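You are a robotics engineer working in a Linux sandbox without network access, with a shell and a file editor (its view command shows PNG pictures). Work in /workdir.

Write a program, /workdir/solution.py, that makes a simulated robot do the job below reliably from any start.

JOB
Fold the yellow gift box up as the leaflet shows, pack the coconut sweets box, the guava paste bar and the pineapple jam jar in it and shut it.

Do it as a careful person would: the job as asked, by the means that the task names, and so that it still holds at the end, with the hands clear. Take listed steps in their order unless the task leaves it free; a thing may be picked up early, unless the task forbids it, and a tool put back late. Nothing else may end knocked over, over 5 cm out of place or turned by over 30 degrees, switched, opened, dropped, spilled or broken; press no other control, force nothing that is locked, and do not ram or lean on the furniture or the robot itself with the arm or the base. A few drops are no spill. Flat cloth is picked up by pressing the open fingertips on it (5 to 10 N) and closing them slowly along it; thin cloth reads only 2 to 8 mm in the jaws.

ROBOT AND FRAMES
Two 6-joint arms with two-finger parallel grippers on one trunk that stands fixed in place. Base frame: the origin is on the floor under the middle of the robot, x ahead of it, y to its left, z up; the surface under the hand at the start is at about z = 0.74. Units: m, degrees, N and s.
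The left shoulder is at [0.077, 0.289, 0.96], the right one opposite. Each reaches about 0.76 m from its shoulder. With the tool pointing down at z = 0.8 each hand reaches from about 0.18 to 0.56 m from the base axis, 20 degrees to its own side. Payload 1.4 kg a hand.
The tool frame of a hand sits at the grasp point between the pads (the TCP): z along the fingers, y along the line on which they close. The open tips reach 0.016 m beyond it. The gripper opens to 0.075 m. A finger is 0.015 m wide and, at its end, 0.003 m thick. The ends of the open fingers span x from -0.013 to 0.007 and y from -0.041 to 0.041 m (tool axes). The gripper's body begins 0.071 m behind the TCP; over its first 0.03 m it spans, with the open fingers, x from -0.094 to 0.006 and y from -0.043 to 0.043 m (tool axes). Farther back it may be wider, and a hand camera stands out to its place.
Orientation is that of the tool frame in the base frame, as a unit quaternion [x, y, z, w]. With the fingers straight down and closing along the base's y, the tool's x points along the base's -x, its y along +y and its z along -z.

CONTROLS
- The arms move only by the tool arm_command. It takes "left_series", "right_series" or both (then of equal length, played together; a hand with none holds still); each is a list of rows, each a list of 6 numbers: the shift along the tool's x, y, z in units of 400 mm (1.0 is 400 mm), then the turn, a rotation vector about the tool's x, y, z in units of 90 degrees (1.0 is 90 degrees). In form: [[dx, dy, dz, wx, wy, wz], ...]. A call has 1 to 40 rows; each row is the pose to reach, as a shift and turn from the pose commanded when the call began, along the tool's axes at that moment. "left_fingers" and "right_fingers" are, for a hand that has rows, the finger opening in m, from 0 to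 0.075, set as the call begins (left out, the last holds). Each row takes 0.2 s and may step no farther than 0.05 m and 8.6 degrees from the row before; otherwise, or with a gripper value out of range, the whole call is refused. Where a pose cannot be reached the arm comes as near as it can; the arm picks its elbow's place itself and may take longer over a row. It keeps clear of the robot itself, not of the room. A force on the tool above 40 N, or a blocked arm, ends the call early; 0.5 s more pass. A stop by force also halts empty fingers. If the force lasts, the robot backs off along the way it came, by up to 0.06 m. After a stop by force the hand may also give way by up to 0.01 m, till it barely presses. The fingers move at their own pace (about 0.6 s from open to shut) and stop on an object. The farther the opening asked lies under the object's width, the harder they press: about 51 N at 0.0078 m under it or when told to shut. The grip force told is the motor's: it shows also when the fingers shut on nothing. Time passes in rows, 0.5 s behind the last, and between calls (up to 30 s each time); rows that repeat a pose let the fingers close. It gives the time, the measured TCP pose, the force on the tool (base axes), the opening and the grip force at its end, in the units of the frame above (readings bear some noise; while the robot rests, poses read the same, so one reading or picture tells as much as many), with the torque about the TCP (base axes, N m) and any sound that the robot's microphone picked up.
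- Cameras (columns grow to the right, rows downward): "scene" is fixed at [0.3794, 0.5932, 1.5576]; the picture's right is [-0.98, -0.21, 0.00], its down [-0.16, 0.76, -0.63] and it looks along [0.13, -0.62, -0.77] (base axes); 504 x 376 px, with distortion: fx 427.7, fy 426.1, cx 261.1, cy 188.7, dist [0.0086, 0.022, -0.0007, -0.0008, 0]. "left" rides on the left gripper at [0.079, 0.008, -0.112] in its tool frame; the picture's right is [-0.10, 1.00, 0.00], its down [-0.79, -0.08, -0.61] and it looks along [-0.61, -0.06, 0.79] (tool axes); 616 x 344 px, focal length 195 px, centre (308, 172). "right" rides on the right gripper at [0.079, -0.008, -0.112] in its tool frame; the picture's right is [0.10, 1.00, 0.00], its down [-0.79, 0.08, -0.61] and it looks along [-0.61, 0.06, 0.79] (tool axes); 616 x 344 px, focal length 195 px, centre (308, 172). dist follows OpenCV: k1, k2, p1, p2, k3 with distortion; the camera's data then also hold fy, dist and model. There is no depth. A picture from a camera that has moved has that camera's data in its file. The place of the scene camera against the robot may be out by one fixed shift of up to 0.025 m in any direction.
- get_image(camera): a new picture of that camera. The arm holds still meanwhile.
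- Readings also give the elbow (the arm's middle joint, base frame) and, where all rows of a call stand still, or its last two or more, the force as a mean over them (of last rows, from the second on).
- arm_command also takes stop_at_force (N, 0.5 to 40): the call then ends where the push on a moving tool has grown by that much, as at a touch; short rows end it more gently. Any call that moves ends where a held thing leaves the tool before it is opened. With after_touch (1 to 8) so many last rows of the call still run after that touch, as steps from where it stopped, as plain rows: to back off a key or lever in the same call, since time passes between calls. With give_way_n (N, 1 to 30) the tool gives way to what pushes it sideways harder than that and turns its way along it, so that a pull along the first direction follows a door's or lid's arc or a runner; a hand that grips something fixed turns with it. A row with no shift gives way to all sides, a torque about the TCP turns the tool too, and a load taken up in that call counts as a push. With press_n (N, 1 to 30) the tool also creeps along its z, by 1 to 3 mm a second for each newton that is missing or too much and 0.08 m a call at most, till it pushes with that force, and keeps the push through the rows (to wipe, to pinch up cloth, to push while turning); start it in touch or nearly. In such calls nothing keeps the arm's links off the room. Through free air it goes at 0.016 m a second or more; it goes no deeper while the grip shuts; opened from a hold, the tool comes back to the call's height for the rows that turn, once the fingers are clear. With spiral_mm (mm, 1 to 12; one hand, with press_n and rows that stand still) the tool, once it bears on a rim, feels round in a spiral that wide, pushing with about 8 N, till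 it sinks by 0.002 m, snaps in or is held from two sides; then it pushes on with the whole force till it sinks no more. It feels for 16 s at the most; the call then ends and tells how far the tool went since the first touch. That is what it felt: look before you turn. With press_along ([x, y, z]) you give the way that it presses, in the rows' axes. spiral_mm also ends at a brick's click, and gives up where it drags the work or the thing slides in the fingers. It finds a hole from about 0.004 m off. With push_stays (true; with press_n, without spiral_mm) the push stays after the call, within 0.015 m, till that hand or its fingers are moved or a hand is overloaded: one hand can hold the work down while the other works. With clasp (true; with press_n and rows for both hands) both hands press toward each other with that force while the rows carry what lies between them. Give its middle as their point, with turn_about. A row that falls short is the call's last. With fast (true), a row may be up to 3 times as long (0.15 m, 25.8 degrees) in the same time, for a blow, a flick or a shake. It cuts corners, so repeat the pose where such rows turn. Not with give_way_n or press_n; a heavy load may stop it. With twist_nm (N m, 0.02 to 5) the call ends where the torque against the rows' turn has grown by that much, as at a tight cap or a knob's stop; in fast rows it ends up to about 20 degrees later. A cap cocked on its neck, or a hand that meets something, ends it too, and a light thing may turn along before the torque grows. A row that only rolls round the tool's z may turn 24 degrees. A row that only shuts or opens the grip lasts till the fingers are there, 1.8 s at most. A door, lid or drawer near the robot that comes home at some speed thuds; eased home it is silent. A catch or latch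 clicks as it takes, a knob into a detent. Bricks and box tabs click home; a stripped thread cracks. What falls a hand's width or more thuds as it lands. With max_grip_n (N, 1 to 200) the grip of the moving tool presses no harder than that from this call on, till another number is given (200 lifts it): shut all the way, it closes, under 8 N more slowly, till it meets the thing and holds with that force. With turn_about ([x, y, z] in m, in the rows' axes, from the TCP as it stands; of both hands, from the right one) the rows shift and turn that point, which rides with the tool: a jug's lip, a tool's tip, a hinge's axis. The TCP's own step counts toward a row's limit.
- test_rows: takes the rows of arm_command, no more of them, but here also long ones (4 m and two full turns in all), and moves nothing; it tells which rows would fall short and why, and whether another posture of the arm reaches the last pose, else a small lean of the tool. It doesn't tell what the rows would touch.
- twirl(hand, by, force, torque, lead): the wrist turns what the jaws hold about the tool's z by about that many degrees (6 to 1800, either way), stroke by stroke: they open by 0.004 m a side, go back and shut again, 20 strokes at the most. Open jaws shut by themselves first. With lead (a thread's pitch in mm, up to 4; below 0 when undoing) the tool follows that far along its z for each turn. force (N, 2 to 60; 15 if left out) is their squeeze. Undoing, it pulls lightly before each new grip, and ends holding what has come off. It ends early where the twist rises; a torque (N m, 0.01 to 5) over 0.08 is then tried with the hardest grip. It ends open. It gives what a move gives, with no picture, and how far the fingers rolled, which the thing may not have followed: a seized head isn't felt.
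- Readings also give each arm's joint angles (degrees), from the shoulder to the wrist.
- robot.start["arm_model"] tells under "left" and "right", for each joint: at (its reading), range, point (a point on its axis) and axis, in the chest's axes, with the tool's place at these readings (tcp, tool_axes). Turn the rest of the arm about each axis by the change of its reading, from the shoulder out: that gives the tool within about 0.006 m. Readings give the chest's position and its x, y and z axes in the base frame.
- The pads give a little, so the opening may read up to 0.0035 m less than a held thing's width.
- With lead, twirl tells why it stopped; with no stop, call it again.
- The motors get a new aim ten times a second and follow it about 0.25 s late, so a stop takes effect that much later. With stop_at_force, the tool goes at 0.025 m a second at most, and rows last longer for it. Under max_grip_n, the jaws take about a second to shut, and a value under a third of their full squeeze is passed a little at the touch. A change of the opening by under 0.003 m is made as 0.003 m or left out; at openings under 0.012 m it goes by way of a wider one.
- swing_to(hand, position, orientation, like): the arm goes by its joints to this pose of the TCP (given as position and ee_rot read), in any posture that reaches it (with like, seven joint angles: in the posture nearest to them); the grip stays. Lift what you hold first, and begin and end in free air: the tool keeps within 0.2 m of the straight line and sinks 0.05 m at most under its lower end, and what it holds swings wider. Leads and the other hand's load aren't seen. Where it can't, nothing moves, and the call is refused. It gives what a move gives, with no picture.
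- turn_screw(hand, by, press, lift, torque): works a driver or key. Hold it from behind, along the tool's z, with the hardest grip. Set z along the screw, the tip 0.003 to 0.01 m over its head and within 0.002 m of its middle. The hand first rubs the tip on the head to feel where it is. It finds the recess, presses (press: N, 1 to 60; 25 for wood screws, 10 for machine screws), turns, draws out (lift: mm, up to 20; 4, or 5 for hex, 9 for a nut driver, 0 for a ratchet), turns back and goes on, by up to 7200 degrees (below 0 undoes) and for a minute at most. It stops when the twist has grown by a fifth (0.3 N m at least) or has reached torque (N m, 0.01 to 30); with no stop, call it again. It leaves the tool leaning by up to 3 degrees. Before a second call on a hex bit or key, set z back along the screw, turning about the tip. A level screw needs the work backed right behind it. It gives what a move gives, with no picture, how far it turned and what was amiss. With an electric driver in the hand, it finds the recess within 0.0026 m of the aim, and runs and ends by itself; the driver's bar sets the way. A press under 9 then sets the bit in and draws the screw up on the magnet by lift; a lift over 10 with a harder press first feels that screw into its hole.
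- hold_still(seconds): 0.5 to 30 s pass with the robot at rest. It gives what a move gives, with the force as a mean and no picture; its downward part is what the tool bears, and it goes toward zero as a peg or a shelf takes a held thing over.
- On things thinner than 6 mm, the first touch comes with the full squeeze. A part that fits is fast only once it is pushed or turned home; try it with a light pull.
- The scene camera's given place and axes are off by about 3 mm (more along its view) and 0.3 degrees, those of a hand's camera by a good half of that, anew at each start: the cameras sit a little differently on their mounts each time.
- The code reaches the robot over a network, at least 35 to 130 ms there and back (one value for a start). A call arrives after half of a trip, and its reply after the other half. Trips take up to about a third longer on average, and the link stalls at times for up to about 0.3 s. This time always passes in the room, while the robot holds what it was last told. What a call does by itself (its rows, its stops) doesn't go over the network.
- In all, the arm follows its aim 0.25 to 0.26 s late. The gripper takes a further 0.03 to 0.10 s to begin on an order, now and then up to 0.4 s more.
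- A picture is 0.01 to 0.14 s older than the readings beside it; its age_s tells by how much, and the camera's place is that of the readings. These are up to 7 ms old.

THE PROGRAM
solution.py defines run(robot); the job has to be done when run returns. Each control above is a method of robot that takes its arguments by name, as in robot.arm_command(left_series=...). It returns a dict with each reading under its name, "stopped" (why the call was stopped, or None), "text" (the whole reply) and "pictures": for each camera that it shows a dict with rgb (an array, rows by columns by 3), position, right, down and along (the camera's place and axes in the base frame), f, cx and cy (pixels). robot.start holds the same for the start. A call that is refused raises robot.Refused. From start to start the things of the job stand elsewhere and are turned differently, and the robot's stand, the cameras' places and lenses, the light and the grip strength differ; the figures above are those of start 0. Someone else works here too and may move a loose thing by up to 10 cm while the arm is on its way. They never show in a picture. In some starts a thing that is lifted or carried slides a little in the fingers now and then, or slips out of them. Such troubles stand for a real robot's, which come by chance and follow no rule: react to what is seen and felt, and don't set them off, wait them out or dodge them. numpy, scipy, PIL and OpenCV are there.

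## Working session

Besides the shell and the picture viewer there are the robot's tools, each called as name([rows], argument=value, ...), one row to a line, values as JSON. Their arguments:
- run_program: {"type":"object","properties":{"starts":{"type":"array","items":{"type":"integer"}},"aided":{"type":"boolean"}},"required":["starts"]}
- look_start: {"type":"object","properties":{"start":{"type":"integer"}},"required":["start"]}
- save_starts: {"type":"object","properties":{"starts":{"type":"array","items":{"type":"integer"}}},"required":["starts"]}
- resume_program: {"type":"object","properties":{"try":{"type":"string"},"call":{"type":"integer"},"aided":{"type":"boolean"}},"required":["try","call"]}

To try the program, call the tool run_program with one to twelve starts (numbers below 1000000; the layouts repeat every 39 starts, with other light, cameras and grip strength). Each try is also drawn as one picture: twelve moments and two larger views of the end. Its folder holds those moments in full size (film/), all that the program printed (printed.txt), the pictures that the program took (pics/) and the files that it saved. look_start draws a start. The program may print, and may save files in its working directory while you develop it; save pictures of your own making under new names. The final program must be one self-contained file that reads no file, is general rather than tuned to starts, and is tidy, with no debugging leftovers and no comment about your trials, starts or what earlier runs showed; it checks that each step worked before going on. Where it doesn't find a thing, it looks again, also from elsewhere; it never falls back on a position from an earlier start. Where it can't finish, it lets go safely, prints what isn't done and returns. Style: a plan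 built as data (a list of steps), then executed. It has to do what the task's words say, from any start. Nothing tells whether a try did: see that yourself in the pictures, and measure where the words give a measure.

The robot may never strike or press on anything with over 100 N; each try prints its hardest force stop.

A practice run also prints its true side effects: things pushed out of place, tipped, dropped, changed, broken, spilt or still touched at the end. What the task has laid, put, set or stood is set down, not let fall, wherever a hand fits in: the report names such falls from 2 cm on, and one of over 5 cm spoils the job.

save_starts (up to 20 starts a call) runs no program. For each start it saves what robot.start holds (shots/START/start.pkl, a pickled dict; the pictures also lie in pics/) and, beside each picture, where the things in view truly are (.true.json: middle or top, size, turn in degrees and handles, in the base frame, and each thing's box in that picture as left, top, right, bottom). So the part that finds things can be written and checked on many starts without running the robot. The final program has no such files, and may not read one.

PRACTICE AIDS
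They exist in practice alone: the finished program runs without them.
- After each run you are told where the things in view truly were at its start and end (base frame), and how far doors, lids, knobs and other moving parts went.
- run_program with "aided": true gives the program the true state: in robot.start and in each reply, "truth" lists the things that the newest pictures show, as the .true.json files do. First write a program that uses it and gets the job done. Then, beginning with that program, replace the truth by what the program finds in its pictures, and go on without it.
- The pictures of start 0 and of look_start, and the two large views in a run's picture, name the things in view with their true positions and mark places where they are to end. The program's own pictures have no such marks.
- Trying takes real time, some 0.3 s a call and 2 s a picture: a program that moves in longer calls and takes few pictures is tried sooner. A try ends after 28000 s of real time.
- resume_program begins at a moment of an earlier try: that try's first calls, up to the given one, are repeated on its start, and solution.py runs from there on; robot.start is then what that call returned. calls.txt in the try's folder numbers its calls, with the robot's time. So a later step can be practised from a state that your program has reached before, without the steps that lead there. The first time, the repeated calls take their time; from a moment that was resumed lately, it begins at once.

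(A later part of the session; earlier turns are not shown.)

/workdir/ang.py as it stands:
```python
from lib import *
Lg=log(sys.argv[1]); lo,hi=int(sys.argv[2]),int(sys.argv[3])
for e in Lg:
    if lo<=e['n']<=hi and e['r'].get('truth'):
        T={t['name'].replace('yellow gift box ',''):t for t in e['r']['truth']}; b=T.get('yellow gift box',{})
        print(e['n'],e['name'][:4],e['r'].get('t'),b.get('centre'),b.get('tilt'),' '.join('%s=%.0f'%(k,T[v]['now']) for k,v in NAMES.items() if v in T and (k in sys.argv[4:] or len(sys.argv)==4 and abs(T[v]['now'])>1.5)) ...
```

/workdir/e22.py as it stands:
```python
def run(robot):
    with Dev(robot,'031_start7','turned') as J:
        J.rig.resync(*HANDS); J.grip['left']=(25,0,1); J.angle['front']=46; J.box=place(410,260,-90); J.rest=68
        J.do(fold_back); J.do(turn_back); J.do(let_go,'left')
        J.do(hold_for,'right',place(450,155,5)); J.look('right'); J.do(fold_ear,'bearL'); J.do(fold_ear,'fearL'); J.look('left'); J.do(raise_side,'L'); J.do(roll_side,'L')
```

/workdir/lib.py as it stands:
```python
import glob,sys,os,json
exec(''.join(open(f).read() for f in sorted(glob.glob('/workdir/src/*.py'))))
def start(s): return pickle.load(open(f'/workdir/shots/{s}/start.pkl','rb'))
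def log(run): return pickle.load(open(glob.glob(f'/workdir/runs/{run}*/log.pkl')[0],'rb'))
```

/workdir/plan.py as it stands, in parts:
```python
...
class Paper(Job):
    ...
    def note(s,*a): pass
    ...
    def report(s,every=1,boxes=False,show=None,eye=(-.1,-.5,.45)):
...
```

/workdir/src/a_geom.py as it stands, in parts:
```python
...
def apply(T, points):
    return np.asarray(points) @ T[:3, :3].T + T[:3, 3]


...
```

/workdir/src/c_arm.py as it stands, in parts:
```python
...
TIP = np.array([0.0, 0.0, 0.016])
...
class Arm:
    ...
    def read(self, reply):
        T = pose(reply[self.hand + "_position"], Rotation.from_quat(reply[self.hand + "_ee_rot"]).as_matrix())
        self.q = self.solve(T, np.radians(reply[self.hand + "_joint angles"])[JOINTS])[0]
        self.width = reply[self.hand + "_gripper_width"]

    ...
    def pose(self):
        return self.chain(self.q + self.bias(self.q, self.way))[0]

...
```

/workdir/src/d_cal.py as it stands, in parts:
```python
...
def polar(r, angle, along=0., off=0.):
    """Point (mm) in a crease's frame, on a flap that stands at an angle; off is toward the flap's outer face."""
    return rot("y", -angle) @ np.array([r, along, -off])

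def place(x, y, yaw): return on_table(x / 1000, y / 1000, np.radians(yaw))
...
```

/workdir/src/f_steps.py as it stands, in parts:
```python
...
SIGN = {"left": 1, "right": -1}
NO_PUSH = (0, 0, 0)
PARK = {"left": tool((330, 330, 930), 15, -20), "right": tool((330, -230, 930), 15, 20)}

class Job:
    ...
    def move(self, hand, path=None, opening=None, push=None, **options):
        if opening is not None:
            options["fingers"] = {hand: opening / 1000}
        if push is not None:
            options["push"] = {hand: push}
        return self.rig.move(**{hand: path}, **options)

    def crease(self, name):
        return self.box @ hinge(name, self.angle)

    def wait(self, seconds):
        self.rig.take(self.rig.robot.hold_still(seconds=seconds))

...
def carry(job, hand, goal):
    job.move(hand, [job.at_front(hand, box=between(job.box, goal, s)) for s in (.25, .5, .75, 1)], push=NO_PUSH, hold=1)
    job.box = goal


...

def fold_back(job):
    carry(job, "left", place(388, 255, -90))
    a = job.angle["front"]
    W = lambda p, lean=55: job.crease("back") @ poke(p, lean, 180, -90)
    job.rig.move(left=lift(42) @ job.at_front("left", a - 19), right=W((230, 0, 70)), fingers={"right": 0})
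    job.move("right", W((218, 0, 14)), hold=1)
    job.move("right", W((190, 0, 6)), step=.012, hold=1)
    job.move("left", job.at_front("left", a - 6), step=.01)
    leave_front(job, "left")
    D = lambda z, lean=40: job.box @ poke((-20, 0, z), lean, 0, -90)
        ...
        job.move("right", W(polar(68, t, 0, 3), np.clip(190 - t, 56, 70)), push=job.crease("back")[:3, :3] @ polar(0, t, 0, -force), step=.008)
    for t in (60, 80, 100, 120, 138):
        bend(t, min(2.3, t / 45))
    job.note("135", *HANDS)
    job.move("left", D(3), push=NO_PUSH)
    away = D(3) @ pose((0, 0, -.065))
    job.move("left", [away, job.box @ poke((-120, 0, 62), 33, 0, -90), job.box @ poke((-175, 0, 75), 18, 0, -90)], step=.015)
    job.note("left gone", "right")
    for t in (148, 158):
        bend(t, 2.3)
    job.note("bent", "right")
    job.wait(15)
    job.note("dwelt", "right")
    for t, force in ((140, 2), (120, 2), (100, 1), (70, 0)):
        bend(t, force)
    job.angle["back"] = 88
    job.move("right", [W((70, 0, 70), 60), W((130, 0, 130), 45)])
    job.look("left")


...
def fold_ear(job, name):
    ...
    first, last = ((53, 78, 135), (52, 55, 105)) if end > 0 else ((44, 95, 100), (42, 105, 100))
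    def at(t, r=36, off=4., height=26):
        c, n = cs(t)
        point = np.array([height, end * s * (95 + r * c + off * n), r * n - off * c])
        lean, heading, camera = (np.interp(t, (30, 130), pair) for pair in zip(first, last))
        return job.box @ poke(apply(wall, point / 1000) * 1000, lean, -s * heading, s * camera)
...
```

View /workdir/v/a.png

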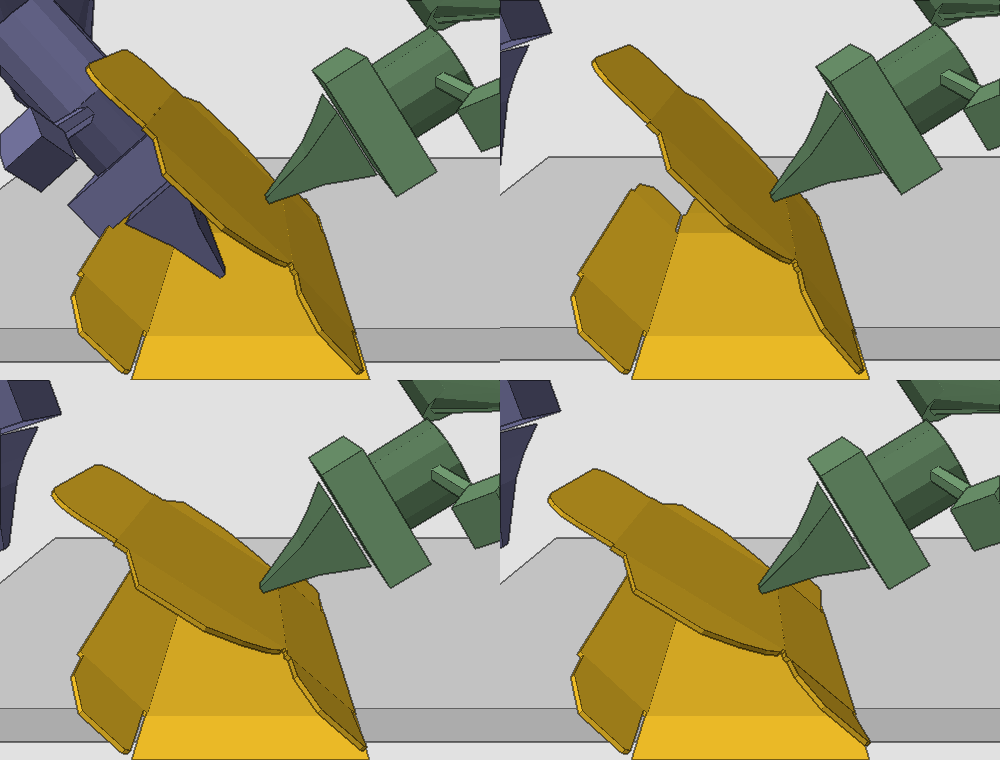

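```bash
cd /workdir && python3 - <<'E'
s=open('src/f_steps.py').read()
i=s.index('    for t in (148, 158):'); j=s.index('    job.angle["back"] = 88')
s=s[:i]+'''    force, last = 2.5, polar(68, 158, 0, 3)
    for _ in range(6):
        tip = apply(inv(job.crease("back")) @ job.rig.arm["right"].pose(), TIP) * 1000
        if tip[2] < last[2] + 2:
            break
        height = max(tip[2] - 14, last[2])
        run = np.sqrt(68 ** 2 - height ** 2) - np.sqrt(68 ** 2 - tip[2] ** 2)
        job.move("right", W((tip[0] - .7 * run, 0, height), 52), push=(0, 0, -force), step=.006, hold=1)
        job.note(force, "right")
        force += .6
    job.wait(15)
    job.note("dwelt", "right")
    tip = apply(inv(job.crease("back")) @ job.rig.arm["right"].pose(), TIP) * 1000
    job.box = job.box @ pose(((tip - last)[0] / 1000, 0, 0))
    job.move("right", [W(polar(68, t, 0, 8), 60) for t in (140, 120, 100, 70)], push=NO_PUSH, step=.025)
'''+s[j:]
s=s.replace('carry(job, "left", place(388, 255, -90))','carry(job, "left", BACK_PLACE)').replace('NO_PUSH = (0, 0, 0)','NO_PUSH = (0, 0, 0)\nBACK_PLACE = place(388, 255, -90)')
s=s.replace("def at(t, r=36, off=4., height=26):","def at(t, r=36, off=4., height=22):")
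open('src/f_steps.py','w').write(s)
E
cat > c2.py <<'E'
from plan import *
import lib
src=open('src/f_steps.py').read(); i=src.index('def fold_back'); j=src.index('    force, last = 2.5')
exec(src[i:j]+'    job.move("right",W((-80,0,25),52))\n')
for B in ((388,255,-90),(375,235,-95),(365,225,-100),(355,215,-105),(380,235,-100),(360,235,-90),(350,225,-95)):
    BACK_PLACE=place(*B); J=Paper(BACK_PLACE,dict(front=46),{'left':(25,0,1)}); fold_back(J); print(B,J.report())
E
python3 c2.py
```

```text
(388, 255, -90) L(7, 'J4@4') R(26, 'J3@38') arms(40,) bx258 goods8 wall-330 low12
(375, 235, -95) L(6, 'J4@4') R(32, 'J5@27') arms(40,) bx235 goods-4 wall-330 low12
(365, 225, -100) L(3, 'J4@4') R(23, 'J4@27') arms(40,) bx190 goods-6 wall-330 low12
(355, 215, -105) L(1, 'J4@4') R(8, 'J4@27') arms(40,) bx147 goods7 wall-330 low12
(380, 235, -100) L(-1, 'J4@4') R(26, 'J4@27') arms(40,) bx205 goods-1 wall-330 low12
(360, 235, -90) L(14, 'J4@4') R(27, 'J5@27') arms(40,) bx230 goods-3 wall-330 low12
(350, 225, -95) L(11, 'J4@4') R(32, 'J4@27') arms(40,) bx210 goods-7 wall-330 low12
```

```bash
cd /workdir && sed -i 's/BACK_PLACE = place(388, 255, -90)/BACK_PLACE = place(378, 255, -90)/' src/f_steps.py; ./t e22.py G
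```

```text
resume 031_start7 55
dry ok
```

resume_program(try="031_start7", call=55, aided=true)

```text
start 7: the program ran to its end; ended at 295 s after 83 calls; force stops 0; side effects: sweets box front is still touched; sweets box left side is still touched; sweets box left inner is still touched; picture: runs/044_start7/film.png
truly, at the start (base frame, m): yellow gift box middle [0.481, 0.098, 0.741], turned -84.0 degrees; coconut sweets box middle [0.59, -0.188, 0.765], turned -86.0 degrees; yellow gift box inside top [0.485, 0.099, 0.743], turned -84.0 degrees; guava paste bar middle [0.505, -0.188, 0.762], turned -86.0 degrees; pineapple jam jar middle [0.423, -0.189, 0.769], turned -89.0 degrees; yellow gift box front wall middle [0.399, 0.09, 0.741], turned to 0.0 degrees (shut 90.0, open 0.0); yellow gift box left front ear middle [0.389, 0.209, 0.741], turned to -0.0 degrees (shut 90.0, open 0.0); yellow gift box right front ear middle [0.412, -0.029, 0.741], turned to -0.0 degrees (shut 90.0, open 0.0); yellow gift box left outer wall middle [0.469, 0.222, 0.741], turned to -0.0 degrees (shut 90.0, open 0.0); yellow gift box left wall top middle [0.466, 0.25, 0.741], turned to 0.0 degrees (shut 90.0, open 0.0); sweets board middle [0.505, -0.188, 0.745], turned -89.0 degrees; yellow gift box left inner wall middle [0.463, 0.278, 0.741], turned to 0.0 degrees (shut 90.0, open 0.0); yellow gift box right inner wall middle [0.498, -0.082, 0.741], turned to 0.0 degrees (shut 90.0, open 0.0); yellow gift box right outer wall middle [0.493, -0.025, 0.741], turned to -0.0 degrees (shut 90.0, open 0.0); yellow gift box right wall top middle [0.496, -0.054, 0.741], turned to 0.0 degrees (shut 90.0, open 0.0); yellow gift box back wall middle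 [0.563, 0.106, 0.741], turned to -0.0 degrees (shut 90.0, open 0.0)
truly, at the end (base frame, m): yellow gift box middle [0.461, 0.148, 0.741], turned -86.0 degrees; coconut sweets box middle [0.59, -0.188, 0.765], turned -86.0 degrees; yellow gift box inside top [0.465, 0.149, 0.743], turned -86.0 degrees; yellow gift box left wall top middle [0.455, 0.244, 0.794], turned to 57.6 degrees (shut 90.0, open 0.0); yellow gift box left inner wall middle [0.456, 0.235, 0.772], turned to 108.3 degrees (shut 90.0, open 0.0); yellow gift box left outer wall middle [0.455, 0.247, 0.767], turned to 89.3 degrees (shut 90.0, open 0.0); yellow gift box left front ear middle [0.422, 0.241, 0.767], turned to 89.4 degrees (shut 90.0, open 0.0); yellow gift box left back ear middle [0.491, 0.246, 0.769], turned to 89.4 degrees (shut 90.0, open 0.0); yellow gift box right front ear middle [0.411, 0.025, 0.766], turned to -1.1 degrees (shut 90.0, open 0.0); yellow gift box front wall middle [0.404, 0.145, 0.767], turned to 86.9 degrees (shut 90.0, open 0.0); yellow gift box right outer wall middle [0.469, 0.025, 0.742], turned to 0.9 degrees (shut 90.0, open 0.0); yellow gift box left lid wing middle [0.521, 0.258, 0.848], turned to 0.4 degrees (shut 90.0, open 0.0); yellow gift box right wall top middle [0.471, -0.004, 0.742], turned to 1.1 degrees (shut 90.0, open 0.0); yellow gift box back wall middle [0.521, 0.152, 0.767], turned to 81.7 degrees (shut 90.0, open 0.0); yellow gift box right inner wall middle [0.473, -0.032, 0.744], turned to 0.8 degrees (shut 90.0, open 0.0); yellow gift box right back ear middle [0.533, 0.033, 0.765], turned to -8.6 degrees (shut 90.0, open 0.0)
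truly, parts that move: yellow gift box front wall turns from 90 (shut) to 0 (open) degrees: 0 at the start, 0 to 115.7 on the way, 86.9 at the end; yellow gift box left front ear turns from 90 (shut) to 0 (open) degrees: -0 at the start, -0 to 148.4 on the way, 89.4 at the end; yellow gift box right front ear turns from 90 (shut) to 0 (open) degrees: -0 at the start, -1.1 to -0 on the way, -1.1 at the end; yellow gift box left outer wall turns from 90 (shut) to 0 (open) degrees: -0 at the start, -0 to 90.5 on the way, 89.3 at the end; yellow gift box left wall top turns from 90 (shut) to 0 (open) degrees: 0 at the start, 0 to 72.8 on the way, 57.6 at the end; yellow gift box left inner wall turns from 90 (shut) to 0 (open) degrees: 0 at the start, 0 to 119.1 on the way, 108.3 at the end; yellow gift box right inner wall turns from 90 (shut) to 0 (open) degrees: 0 at the start, 0 to 0.8 on the way, 0.8 at the end; yellow gift box right outer wall turns from 90 (shut) to 0 (open) degrees: -0 at the start, -0.5 to 1.7 on the way, 0.9 at the end
3,15)e(2,-3,-2)w2 box+0,-1,+0 front=45 back=86 lid=6 bearR=-9
94 bent l(-39,-20,19)e(7,0,-2)w2 box+0,-9,+0 front=115 back=82 lid=5 bearL=-9 bearR=-9
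MARK turn_back 97
103 look scene box+0,-1,+0 front=68 back=80 lid=5 bearL=-9
MARK let_go_left 103
106 pinch r(-65,-57,22)e(0,1,0)w2 box+0,+1,+0 front=67 back=80 lid=5 bearL=-9 bearR=-9
MARK hold_for_right 109
110 look right box+5,+0,+0 front=87 back=80 lid=5 bearL=-9 bearR=-9
112 bent l(38,64,22)e(-7,1,-4)w0 r(-61,-58,21)e(1,1,-2)w2 box-2,+0,+0 front=87 back=76 lid=5 bearL=156 bearR=-9
114 rest box-2,+0,+0 front=87 back=76 lid=5 bearL=92 bearR=-9
MARK fold_ear_bearL 114
116 bent l(-41,66,21)e(0,3,-3)w0 r(-62,-59,22)e(0,0,-2)w2 box-2,-1,+0 front=87 back=76 lid=5 fearL=148 bearL=92 bearR=-9
118 rest box-2,-1,+0 front=87 back=76 lid=5 fearL=86 bearL=92 bearR=-9
MARK fold_ear_fearL 118
119 look left box-2,-1,+0 front=87 back=76 fearL=86 bearL=92 bearR=-9
121 lifted l(-18,221,11)e(-3,-2,-1)w0 r(-72,-68,34)e(-4,-7,-9)w2 box-5,-8,+0 z18 t6 front=56 back=76 lid=5 fearL=86 bearL=92 bearR=-9
125 look left box+8,-4,+0 front=87 back=77 fearL=86 bearL=92 outerL=56 topL=7 innerL=6 bearR=-9
129 up l(-12,85,62)e(3,1,5)w46 r(-61,-57,21)e(3,-3,-2)w2 box+0,+0,+0 front=87 back=77 fearL=90 bearL=93 outerL=90 topL=40 innerL=13 bearR=-9
MARK raise_side_L 129
130 (90, 42, 50) l(-10,83,51)e(5,1,9)w50 box+0,+0,+0 front=87 back=77 fearL=90 bearL=96 outerL=90 topL=56 innerL=12 bearR=-9
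131 (105, 34, 45) l(-8,82,47)e(7,0,9)w46 box+0,-1,+0 front=87 back=78 fearL=90 bearL=100 outerL=90 topL=70 innerL=14 bearR=-9
132 (120, 26, 39) l(-7,82,46)e(8,-1,13)w41 box+0,-1,+0 front=87 back=79 lid=5 fearL=91 bearL=101 outerL=90 topL=73 innerL=19
133 (135, 18, 33) l(-5,83,42)e(10,-2,12)w33 box+0,-1,+0 front=87 back=79 lid=5 fearL=92 bearL=98 outerL=90 topL=62 innerL=53
134 (150, 9, 26) l(-5,85,38)e(10,-3,11)w26 box+0,-1,+0 front=87 back=79 fearL=90 bearL=95 outerL=90 topL=62 innerL=72 bearR=-9
135 (165, -1, 19) l(-5,88,35)e(10,-3,10)w18 box+0,-1,+0 front=87 back=79 fearL=90 bearL=93 outerL=90 topL=59 innerL=96 bearR=-9
136 (180, -13, 11) l(-5,93,34)e(10,-2,10)w14 box+0,-1,+0 front=87 back=80 fearL=90 bearL=91 outerL=90 topL=60 innerL=113 bearR=-9
137 shut l(-5,95,34)e(10,-1,10)w12 r(-61,-58,21)e(3,-3,-3)w2 box+0,-1,+0 front=87 back=82 fearL=90 bearL=90 outerL=90 topL=60 innerL=119 bearR=-9
138 open l(-7,92,29)e(8,-3,5)w22 r(-61,-58,21)e(3,-3,-3)w2 box+0,-1,+0 front=87 back=82 fearL=89 bearL=89 outerL=89 topL=58 innerL=108 bearR=-9
MARK roll_side_L 138
```

```bash
cd /workdir && head -12 runs/044_start7/printed.txt | cut -c1-170
```

```text
70 look right box+0,+1,+0 front=46 back=3 lid=3
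77 135 l(-20,-2,0)e(-2,-2,-3)w0 r(10,2,53)e(2,2,4)w0 box+0,+1,+0 front=46 back=133 lid=3
79 left gone r(6,0,54)e(-2,0,5)w0 box-1,+7,+0 front=46 back=130 lid=5
80 2.5 r(-5,2,49)e(-1,2,10)w0 box+0,+14,+0 front=46 back=135 lid=6
81 3.1 r(-14,3,47)e(-2,3,12)w0 box+1,+21,-1 front=46 back=138 lid=7 bearL=-3 bearR=-3
82 3.7 r(-24,4,45)e(-3,4,12)w0 box+3,+30,-1 front=46 back=140 lid=8 bearL=-6 bearR=-6
83 4.3 r(-32,6,44)e(-2,6,13)w0 box+4,+37,-1 front=46 back=141 lid=8 bearL=-9 bearR=-9
84 4.8999999999999995 r(-39,6,43)e(-1,6,13)w0 box+5,+43,-1 front=46 back=142 lid=9 bearL=-12 bearR=-12
85 5.499999999999999 r(-45,6,42)e(-1,6,12)w0 box+5,+48,-1 front=46 back=144 lid=9 bearL=-16 bearR=-16
86 dwelt r(-46,6,40)e(-2,6,11)w0 box+5,+48,-1 front=46 back=145 lid=9 bearL=-21 bearR=-21
89 look left box+0,-13,+0 front=45 back=87 lid=6 bearL=-9 bearR=-9
MARK fold_back 89
```

```bash
cd /workdir
for r in 029 030; do tail -22 runs/${r}_start7/printed.txt | cut -c1-40 | tr '\n' ';'; echo; done; python3 ang.py 044 86 125 back | awk '{printf "%s@%s:%s ",$1,$3,$NF}'
```

```text
bent 75.2 107.0 [-0.5, -0.5, 5.2] [0.27,; 78.5 69.0 [-0.5, -1.0, 3.2] [-0.05, -0.;rest 80.1 54.5 [0.6, -0.3, 0.7] [0.04, 0;  81.7 54.5 [0.3, -0.9, 0.2] [0.0, 0.06,;  84.4 54.5 [0.4, -0.2, 0.3] [0.02, 0.02;  89.0 54.5 [0.8, 0.0, 0.4] [0.02, 0.01,;  97.6 54.5 [0.9, -0.2, 0.5] [-0.02, 0.0;  113.3 54.5 [0.4, -0.6, -0.4] [0.03, 0.;  144.1 54.5 [0.5, -0.5, -0.1] [-0.01, 0;bent 152.2 109.5 [-1.2, 0.7, 2.5] [0.15,;dwell 162.9 109.5 [-0.9, 0.3, 2.4] [0.11;dwell 173.5 109.7 [-0.3, 0.3, 2.0] [0.11;dwell 184.2 109.8 [-0.4, 0.3, 1.7] [0.11; 187.4 69.9 [-0.1, 0.0, 1.8] [-0.03, -0.;rest 188.9 64.5 [0.4, -0.6, -0.4] [-0.01;  190.5 64.5 [0.8, 0.9, 0.2] [-0.02, 0.0;  193.2 64.5 [1.4, 0.1, 0.1] [0.0, 0.0, ;  197.8 64.5 [0.4, -0.4, -0.7] [0.03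, 0.;  206.5 64.5 [0.3, 0.4, -0.6] [-0.03, 0.;  222.2 64.5 [-0.5, 0.4, -0.8] [-0.01, 0;  252.9 64.5 [1.2, -0.4, 0.6] [0.01, 0.0;
42 bent [0.417, 0.092, 0.741] -73.0 0 fw;[ 0.4     0.19   -0.1745];52 pinch l[-66,-25,15] e[-1,0,-2] w0 [0.;[ 0.41    0.26   -1.5708];MARK turned 53;
86@168.7:back=145 87@170.6:back=87 88@172.5:back=87 89@None:back=87 90@175.2:back=87 91@176.8:back=87 92@178.9:back=86 93@181.3:back=86 94@185.4:back=82 95@206.0:back=82 96@208.5:back=81 97@212.6:back=80 98@214.2:back=80 99@215.3:back=79 100@216.6:back=80 101@218.5:back=80 102@221.9:back=80 103@None:back=80 104@226.5:back=80 105@228.1:back=80 106@230.2:back=80 107@231.8:back=80 108@233.5:back=80 109@234.5:back=80 110@None:back=80 111@238.2:back=80 112@243.9:back=76 113@249.5:back=76 114@252.6:back=76 115@255.2:back=76 116@259.7:back=76 117@265.4:back=76 118@268.0:back=76 119@None:back=76 120@272.3:back=76 121@273.8:back=76 122@275.2:back=76 123@277.5:back=77 124@279.6:back=77 125@None:back=77 
```

```bash
cd /workdir; ls; wc -l src/*.py
```

```text
__pycache__
a1.py
a10.py
a2.py
a3.py
a4.py
a5.py
a6.py
a7.py
a8.py
a9.py
ang.py
b1.py
b2.py
b3.py
b4.py
b5.py
b6.py
b7.py
b8.py
b9.py
blank.py
c1.py
c2.py
c3.py
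c4.py
calib.pkl
chk.py
dev.py
dry.py
e1.py
e10.py
e11.py
e12.py
e13.py
e14.py
e15.py
e16.py
e17.py
e18.py
e19.py
e2.py
e20.py
e21.py
e22.py
e3.py
e4.py
e5.py
e6.py
e7.py
e8.py
e9.py
flat.py
geo.py
goods.pkl
kin.py
leaf.py
lib.py
mk
model.py
pics
pics.py
plan.py
runs
shots
solution.py
src
start0
t
top.py
v
   65 src/a_geom.py
   68 src/b_model.py
  168 src/c_arm.py
   76 src/d_cal.py
  203 src/f_steps.py
   93 src/z_dev.py
  673 total
```

```bash
cd /workdir; cat src/a_geom.py src/c_arm.py src/d_cal.py
```

```text
import cv2
import numpy as np
from numpy.linalg import inv, norm
from scipy.ndimage import map_coordinates
from scipy.optimize import least_squares
from scipy.spatial.transform import Rotation

HANDS = ("left", "right")
TABLE = 0.74


# ---------------------------------------------------------------- geometry

def unit(v):
    v = np.asarray(v, float)
    return v / (norm(v, axis=-1, keepdims=True) + 1e-12)


def pose(p=(0, 0, 0), R=np.eye(3)):
    T = np.eye(4)
    T[:3, :3], T[:3, 3] = R, p
    return T


def spin(w):
    return cv2.Rodrigues(np.array(w, float))[0]


def rot(axis, degrees):
    axis = {"x": (1, 0, 0), "y": (0, 1, 0), "z": (0, 0, 1)}[axis] if isinstance(axis, str) else axis
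    return spin(np.radians(degrees) * unit(axis))


def rotvec(R):
    return Rotation.from_matrix(R[:3, :3]).as_rotvec()


def twist(x):
    return pose(x[:3], spin(x[3:6]))


def apply(T, points):
    return np.asarray(points) @ T[:3, :3].T + T[:3, 3]


def between(A, B, s):
    return pose(A[:3, 3] + s * (B[:3, 3] - A[:3, 3]), A[:3, :3] @ spin(s * rotvec(A[:3, :3].T @ B[:3, :3])))


def gap(A, B):
    return norm(A[:3, 3] - B[:3, 3]), np.degrees(norm(rotvec(A[:3, :3].T @ B[:3, :3])))


def on_table(x, y, yaw):
    return pose((x, y, TABLE), spin((0, 0, yaw)))


def planar(T):
    return np.array([T[0, 3], T[1, 3], np.arctan2(T[1, 0], T[0, 0])])


def cs(degrees):
    return np.cos(np.radians(degrees)), np.sin(np.radians(degrees))


# ---------------------------------------------------------------- arms

JOINTS = [0, 1, 3, 4, 5, 6]
FRICTION = np.radians([0.31, 1.2, 0.85, 0.70, 0.74, 0.68])
STIFFNESS = np.array([80.0, 80.0, 80.0, 11.0, 10.0, 10.0])
PLAY = np.radians([0.18, 0.0, 0.0, 0.0, 0.06, 0.08])
TIP = np.array([0.0, 0.0, 0.016])


class Trouble(Exception):
    """A step can't be carried out."""


class Arm:
    """Kinematics of one arm, with the joint errors that the cameras have measured."""

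    def __init__(self, start, hand):
        model = start["arm_model"][hand]
        chest = pose(start["chest position"], np.array(start["chest axes"]).T)
        self.hand = hand
        self.q0 = np.radians(model["at"])[JOINTS]
        self.limits = np.radians(model["range"])[JOINTS]
        self.points = apply(chest, np.array(model["point"])[JOINTS])
        self.axes = unit(np.array(model["axis"])[JOINTS] @ chest[:3, :3].T)
        self.home = chest @ pose(model["tcp"], Rotation.from_matrix(np.array(model["tool_axes"]).T).as_matrix())
        self.errors = np.zeros(14)
        self.way = np.zeros(6)
        self.push = np.zeros(3)
        self.read(start)
        self.command = self.chain(self.q)[0]
        self.goal = self.pose()

    def chain(self, q):
        R, t = np.eye(3), np.zeros(3)
        points, axes = np.empty((6, 3)), np.empty((6, 3))
        for i in range(6):
            points[i], axes[i] = R @ self.points[i] + t, R @ self.axes[i]
            R = R @ spin(self.axes[i] * (q[i] - self.q0[i]))
            t = points[i] - R @ self.points[i]
        return pose(t, R) @ self.home, points, axes

    def solve(self, goal, q):
        """Joint angles for a pose, and whether they reach it."""
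        q = np.array(q, float)
        for _ in range(40):
            T, points, axes = self.chain(q)
            miss = np.r_[goal[:3, 3] - T[:3, 3], rotvec(goal[:3, :3] @ T[:3, :3].T)]
            if np.abs(miss).max() < 3e-5:
                return q, True
            J = np.vstack([np.cross(axes, T[:3, 3] - points).T, axes.T])
            dq = np.linalg.solve(J.T @ J + 1e-5 * np.eye(6), J.T @ miss)
            q += dq * min(1.0, 0.3 / np.abs(dq).max())
        return q, False

    def read(self, reply):
        T = pose(reply[self.hand + "_position"], Rotation.from_quat(reply[self.hand + "_ee_rot"]).as_matrix())
        self.q = self.solve(T, np.radians(reply[self.hand + "_joint angles"])[JOINTS])[0]
        self.width = reply[self.hand + "_gripper_width"]

    def bias(self, q, way, errors=None):
        """How far the links stand from the motors' readings: offsets, play and the wrist's sag."""
        errors = self.errors if errors is None else errors
        T, points, axes = self.chain(q)
        load = np.sum(np.cross(apply(T, (-0.04, 0, -0.1)) - points[3:5], (0, 0, -9.0)) * axes[3:5], axis=1)
        return errors[:6] - PLAY * way + np.r_[0, 0, 0, (errors[6:8] + [0.008, 0]) * load, 0]

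    def pose(self):
        return self.chain(self.q + self.bias(self.q, self.way))[0]

    def motor_path(self, poses, pushes):
        """Commanded poses that make the tool follow these true poses despite the joints' friction."""
        q, way, commands = self.q.copy(), self.way.copy(), []
        link = q + self.bias(q, way)
        for goal, push in zip(poses, pushes):
            link, reached = self.solve(goal, link)
            want = link - self.bias(link - self.errors[:6], way)
            moving = np.abs(want - q) > np.radians(0.1)
            way = np.where(moving, np.sign(want - q), way)
            q = np.where(moving, want, q)
            _, points, axes = self.chain(q)
            spring = np.sum(np.cross(apply(goal, TIP) - points, push) * axes, axis=1) / STIFFNESS
            aim = q + FRICTION * way + spring
            if not reached or np.any(np.abs(aim - self.limits.mean(1)) > np.diff(self.limits)[:, 0] / 2 - 0.01):
                raise Trouble(f"the {self.hand} arm can't reach {np.round(goal[:3, 3], 3)} {np.degrees(aim).round()}")
            commands.append(self.chain(aim)[0])
        return commands, way


class Rig:
    """Both arms, their cameras and the link to the robot."""

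    def __init__(self, robot):
        self.robot = robot
        self.reply = robot.start
        self.arm = {h: Arm(robot.start, h) for h in HANDS}

    def take(self, reply):
        self.reply = reply
        for arm in self.arm.values():
            arm.read(reply)

    def move(self, left=None, right=None, step=0.025, turn=5.0, hold=0, fingers=None, push=None, **options):
        """Take the hands through true poses, in step with each other."""
        fingers, push = fingers or {}, push or {}
        paths = {h: [p] if isinstance(p, np.ndarray) else list(p)
                 for h, p in zip(HANDS, (left, right)) if p is not None}
        count = max(map(len, paths.values()), default=0)
        paths = {h: [self.arm[h].goal] + p + p[-1:] * (count - len(p)) for h, p in paths.items()}
        poses = {h: [] for h in paths}
        for i in range(count):
            far, round_ = np.max([gap(p[i], p[i + 1]) for p in paths.values()], axis=0)
            n = max(1, int(np.ceil(max(far / step, round_ / turn))))
            for h, p in paths.items():
                poses[h] += [between(p[i], p[i + 1], (k + 1) / n) for k in range(n)]
        plans = {}
        for h, p in poses.items():
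            arm = self.arm[h]
            before, arm.push = arm.push, np.array(push.get(h, arm.push), float)
            plans[h] = arm.motor_path(p, np.linspace(before, arm.push, len(p) + 1)[1:])
        hands = sorted(set(paths) | set(fingers))
        rows = [{h: self.arm[h].command for h in hands}]
        for i in range(max(map(len, poses.values()), default=0)):
            last, new = rows[-1], {h: plans[h][0][i] if h in plans else rows[0][h] for h in hands}
            far, round_ = np.max([gap(last[h], new[h]) for h in hands], axis=0)
            n = max(1, int(np.ceil(max(far / 0.048, round_ / 8.3))))
            rows += [{h: between(last[h], new[h], (k + 1) / n) for h in hands} for k in range(n)]
        rows = rows[1:] + rows[-1:] * (hold if count else max(hold, 1))
        for h in paths:
            self.arm[h].goal, self.arm[h].way = paths[h][-1], plans[h][1]
        while rows:
            n = next((i for i, row in enumerate(rows)
                      if i == 40 or any(gap(self.arm[h].command, row[h])[1] > 160 for h in hands)), len(rows))
            call = {h + "_fingers": float(w) for h, w in fingers.items()}
            for h in hands:
                steps = [inv(self.arm[h].command) @ row[h] for row in rows[:n]]
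                call[h + "_series"] = [np.r_[D[:3, 3] / 0.4, rotvec(D) / (np.pi / 2)].tolist() for D in steps]
                self.arm[h].command = rows[n - 1][h]
            rows = rows[n:]
            self.take(self.robot.arm_command(**call, **options))
            if self.reply["stopped"] or "out of reach" in self.reply["text"]:
                self.resync(*hands)
                return False
        return True

    def resync(self, *hands):
        """Rows count from the commanded pose, which a stop leaves uncertain: set it to where the hand is."""
        for h in hands:
            arm, now = self.arm[h], self.reply
            arm.command, arm.push = arm.chain(arm.q)[0], np.zeros(3)
            try:
                self.take(self.robot.swing_to(hand=h, position=now[h + "_position"], orientation=now[h + "_ee_rot"],
                                              like=now[h + "_joint angles"]))
            except self.robot.Refused as refusal:
                print("refused", refusal)
            arm.goal = arm.pose()

    def settle(self, *hands, within=0.002, tries=2):
        """Correct what the hands have fallen short of their goals in free air."""
        for _ in range(tries):
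            off = {h: self.arm[h].goal for h in hands if gap(self.arm[h].goal, self.arm[h].pose())[0] > within}
            if not off:
                return
            self.move(**off, hold=2)

    def picture(self, camera):
        return self.robot.get_image(camera=camera)["pictures"][camera]


def tool(tip, lean=0., heading=0., roll=0.):
    """Hand pose with its fingertips at tip (mm), leaning toward a heading, and rolled about the fingers."""
    R = rot("z", heading) @ rot("y", -lean) @ np.diag([-1., 1, -1]) @ rot("z", -roll)
    return pose(np.array(tip) / 1000 - R @ TIP, R)

def mount(rig, hand):
    c = rig.robot.start["pictures"][hand] if not hasattr(rig,'mounts') else None
    arm = rig.arm[hand]
    return inv(arm.chain(arm.q0)[0]) @ cam_pose(c)

def calibrate(rig, B):
    M = {h: mount(rig, h) for h in HANDS}
    views = []
    for (u, v, z, lean, heading, roll) in ((20,130,100,10,-20,-40),(-40,110,60,20,-20,40),(90,110,70,15,-30,-50),(-20,120,70,35,-30,0)):
        P = {}
        for h, s in zip(HANDS, (1, -1)):
            p = apply(B, np.array([u, 0, z]) / 1000) + [0, s * v / 1000, 0]
            P[h] = tool(p * 1000, lean + (s < 0) * 10, heading * s + (s < 0) * 20, roll * s)
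        rig.move(**P, hold=2)
        for h in HANDS:
            c = rig.picture(h); arm = rig.arm[h]
            X, n, m, res = fit_flat(c, inv(arm.pose() @ M[h]) @ B)
            if n > 100: views.append((h, arm.q.copy(), arm.way.copy(), X))
    pts = np.array([[-.1, .15, 0], [-.1, -.15, 0], [.2, 0, 0]])
    def f(x):
        E = {"left": x[:14], "right": x[14:28]}; Bx = on_table(*x[28:]); r = []
        for h, q, way, X in views:
            arm = rig.arm[h]; T = arm.chain(q + arm.bias(q, way, E[h]))[0]
            D = inv(T) @ Bx @ inv(X) @ inv(M[h] @ twist(E[h][8:]))
            r.append(np.r_[D[:3, 3] / .001, rotvec(D) / .003])
        sig = np.r_[np.radians([.7, 1, 1, 2, 2, 2, .7, .5]), [.002] * 3, [.003] * 3]
        return np.r_[np.ravel(r), x[:14] / sig, x[14:28] / sig]
    r = least_squares(f, np.r_[np.zeros(28), planar(B)], x_scale=.01)
    print('cal rms', np.sqrt(np.mean(r.fun[:-28] ** 2)), np.degrees(r.x[:8]).round(1), np.degrees(r.x[14:22]).round(1), r.x[8:11], r.x[22:25], diff(on_table(*r.x[28:]), B))
    rig.mount = {}
    for h, e in zip(HANDS, (r.x[:14], r.x[14:28])):
        rig.arm[h].errors = e; rig.arm[h].goal = rig.arm[h].pose(); rig.mount[h] = M[h] @ twist(e[8:])
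    return on_table(*r.x[28:])

def aim(at, z, x, point=(0, 0, 16)):
    """Hand pose with the fingers along z, the camera's side toward x, and a point of the hand (mm) at a place (mm)."""
    z = unit(z); y = unit(np.cross(z, x)); R = np.stack([np.cross(y, z), y, z], 1)
    return pose((np.array(at) - R @ point) / 1000, R)

def hinge(name, angles={}):
    """Frame of a crease in the box: x into the flat panel, y along the crease, z up."""
    parent, at, out, _ = PANELS[name]
    return panel_poses(angles)[parent] @ pose((at[0] / 1000, at[1] / 1000, CARD / 2), rot("z", np.degrees(np.arctan2(out[1], out[0]))))

def jaws(angle, out, along, lean=0., camera=1, up=0., tilt=None, gap=0.):
    """Hand pose in a crease's frame: fingertips at a point of the flap, fingers in the flap's plane toward the crease."""
    point = rot("y", -angle) @ np.array([out, along, up])
    R = rot("y", -(angle if tilt is None else tilt)) @ rot("z", lean)
    return aim(point, R @ (-1, 0, 0), R @ (0, camera, 0), (0, -camera * gap / 2, 16))

def polar(r, angle, along=0., off=0.):
    """Point (mm) in a crease's frame, on a flap that stands at an angle; off is toward the flap's outer face."""
    return rot("y", -angle) @ np.array([r, along, -off])

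def place(x, y, yaw): return on_table(x / 1000, y / 1000, np.radians(yaw))
def lift(mm): return pose((0, 0, mm / 1000))

def insist(rig, hand, tries=1, most=8.):
    """Push harder by what the hand has fallen short under its load."""
    arm = rig.arm[hand]
    for _ in range(tries):
        T = arm.pose(); miss = apply(arm.goal, TIP) - apply(T, TIP)
        if norm(miss) < .002: return
        _, points, axes = arm.chain(arm.q)
        J = np.cross(axes, apply(T, TIP) - points).T
        push = arm.push + np.linalg.solve(J / STIFFNESS @ J.T + 5e-4 * np.eye(3), miss)
        rig.move(**{hand: arm.goal}, push={hand: push * min(1, most / norm(push))}, hold=1)

def poke(at, lean, heading, camera, point=(0, 0, 16)):
    """Hand pose with the fingertips at a place (mm), leaning toward a heading, the camera's side toward another."""
    return aim(at, rot("z", heading) @ rot("y", -lean) @ (0, 0, -1), rot("z", heading) @ rot("y", -lean) @ rot("z", camera - heading) @ (1, 0, 0), point)
```

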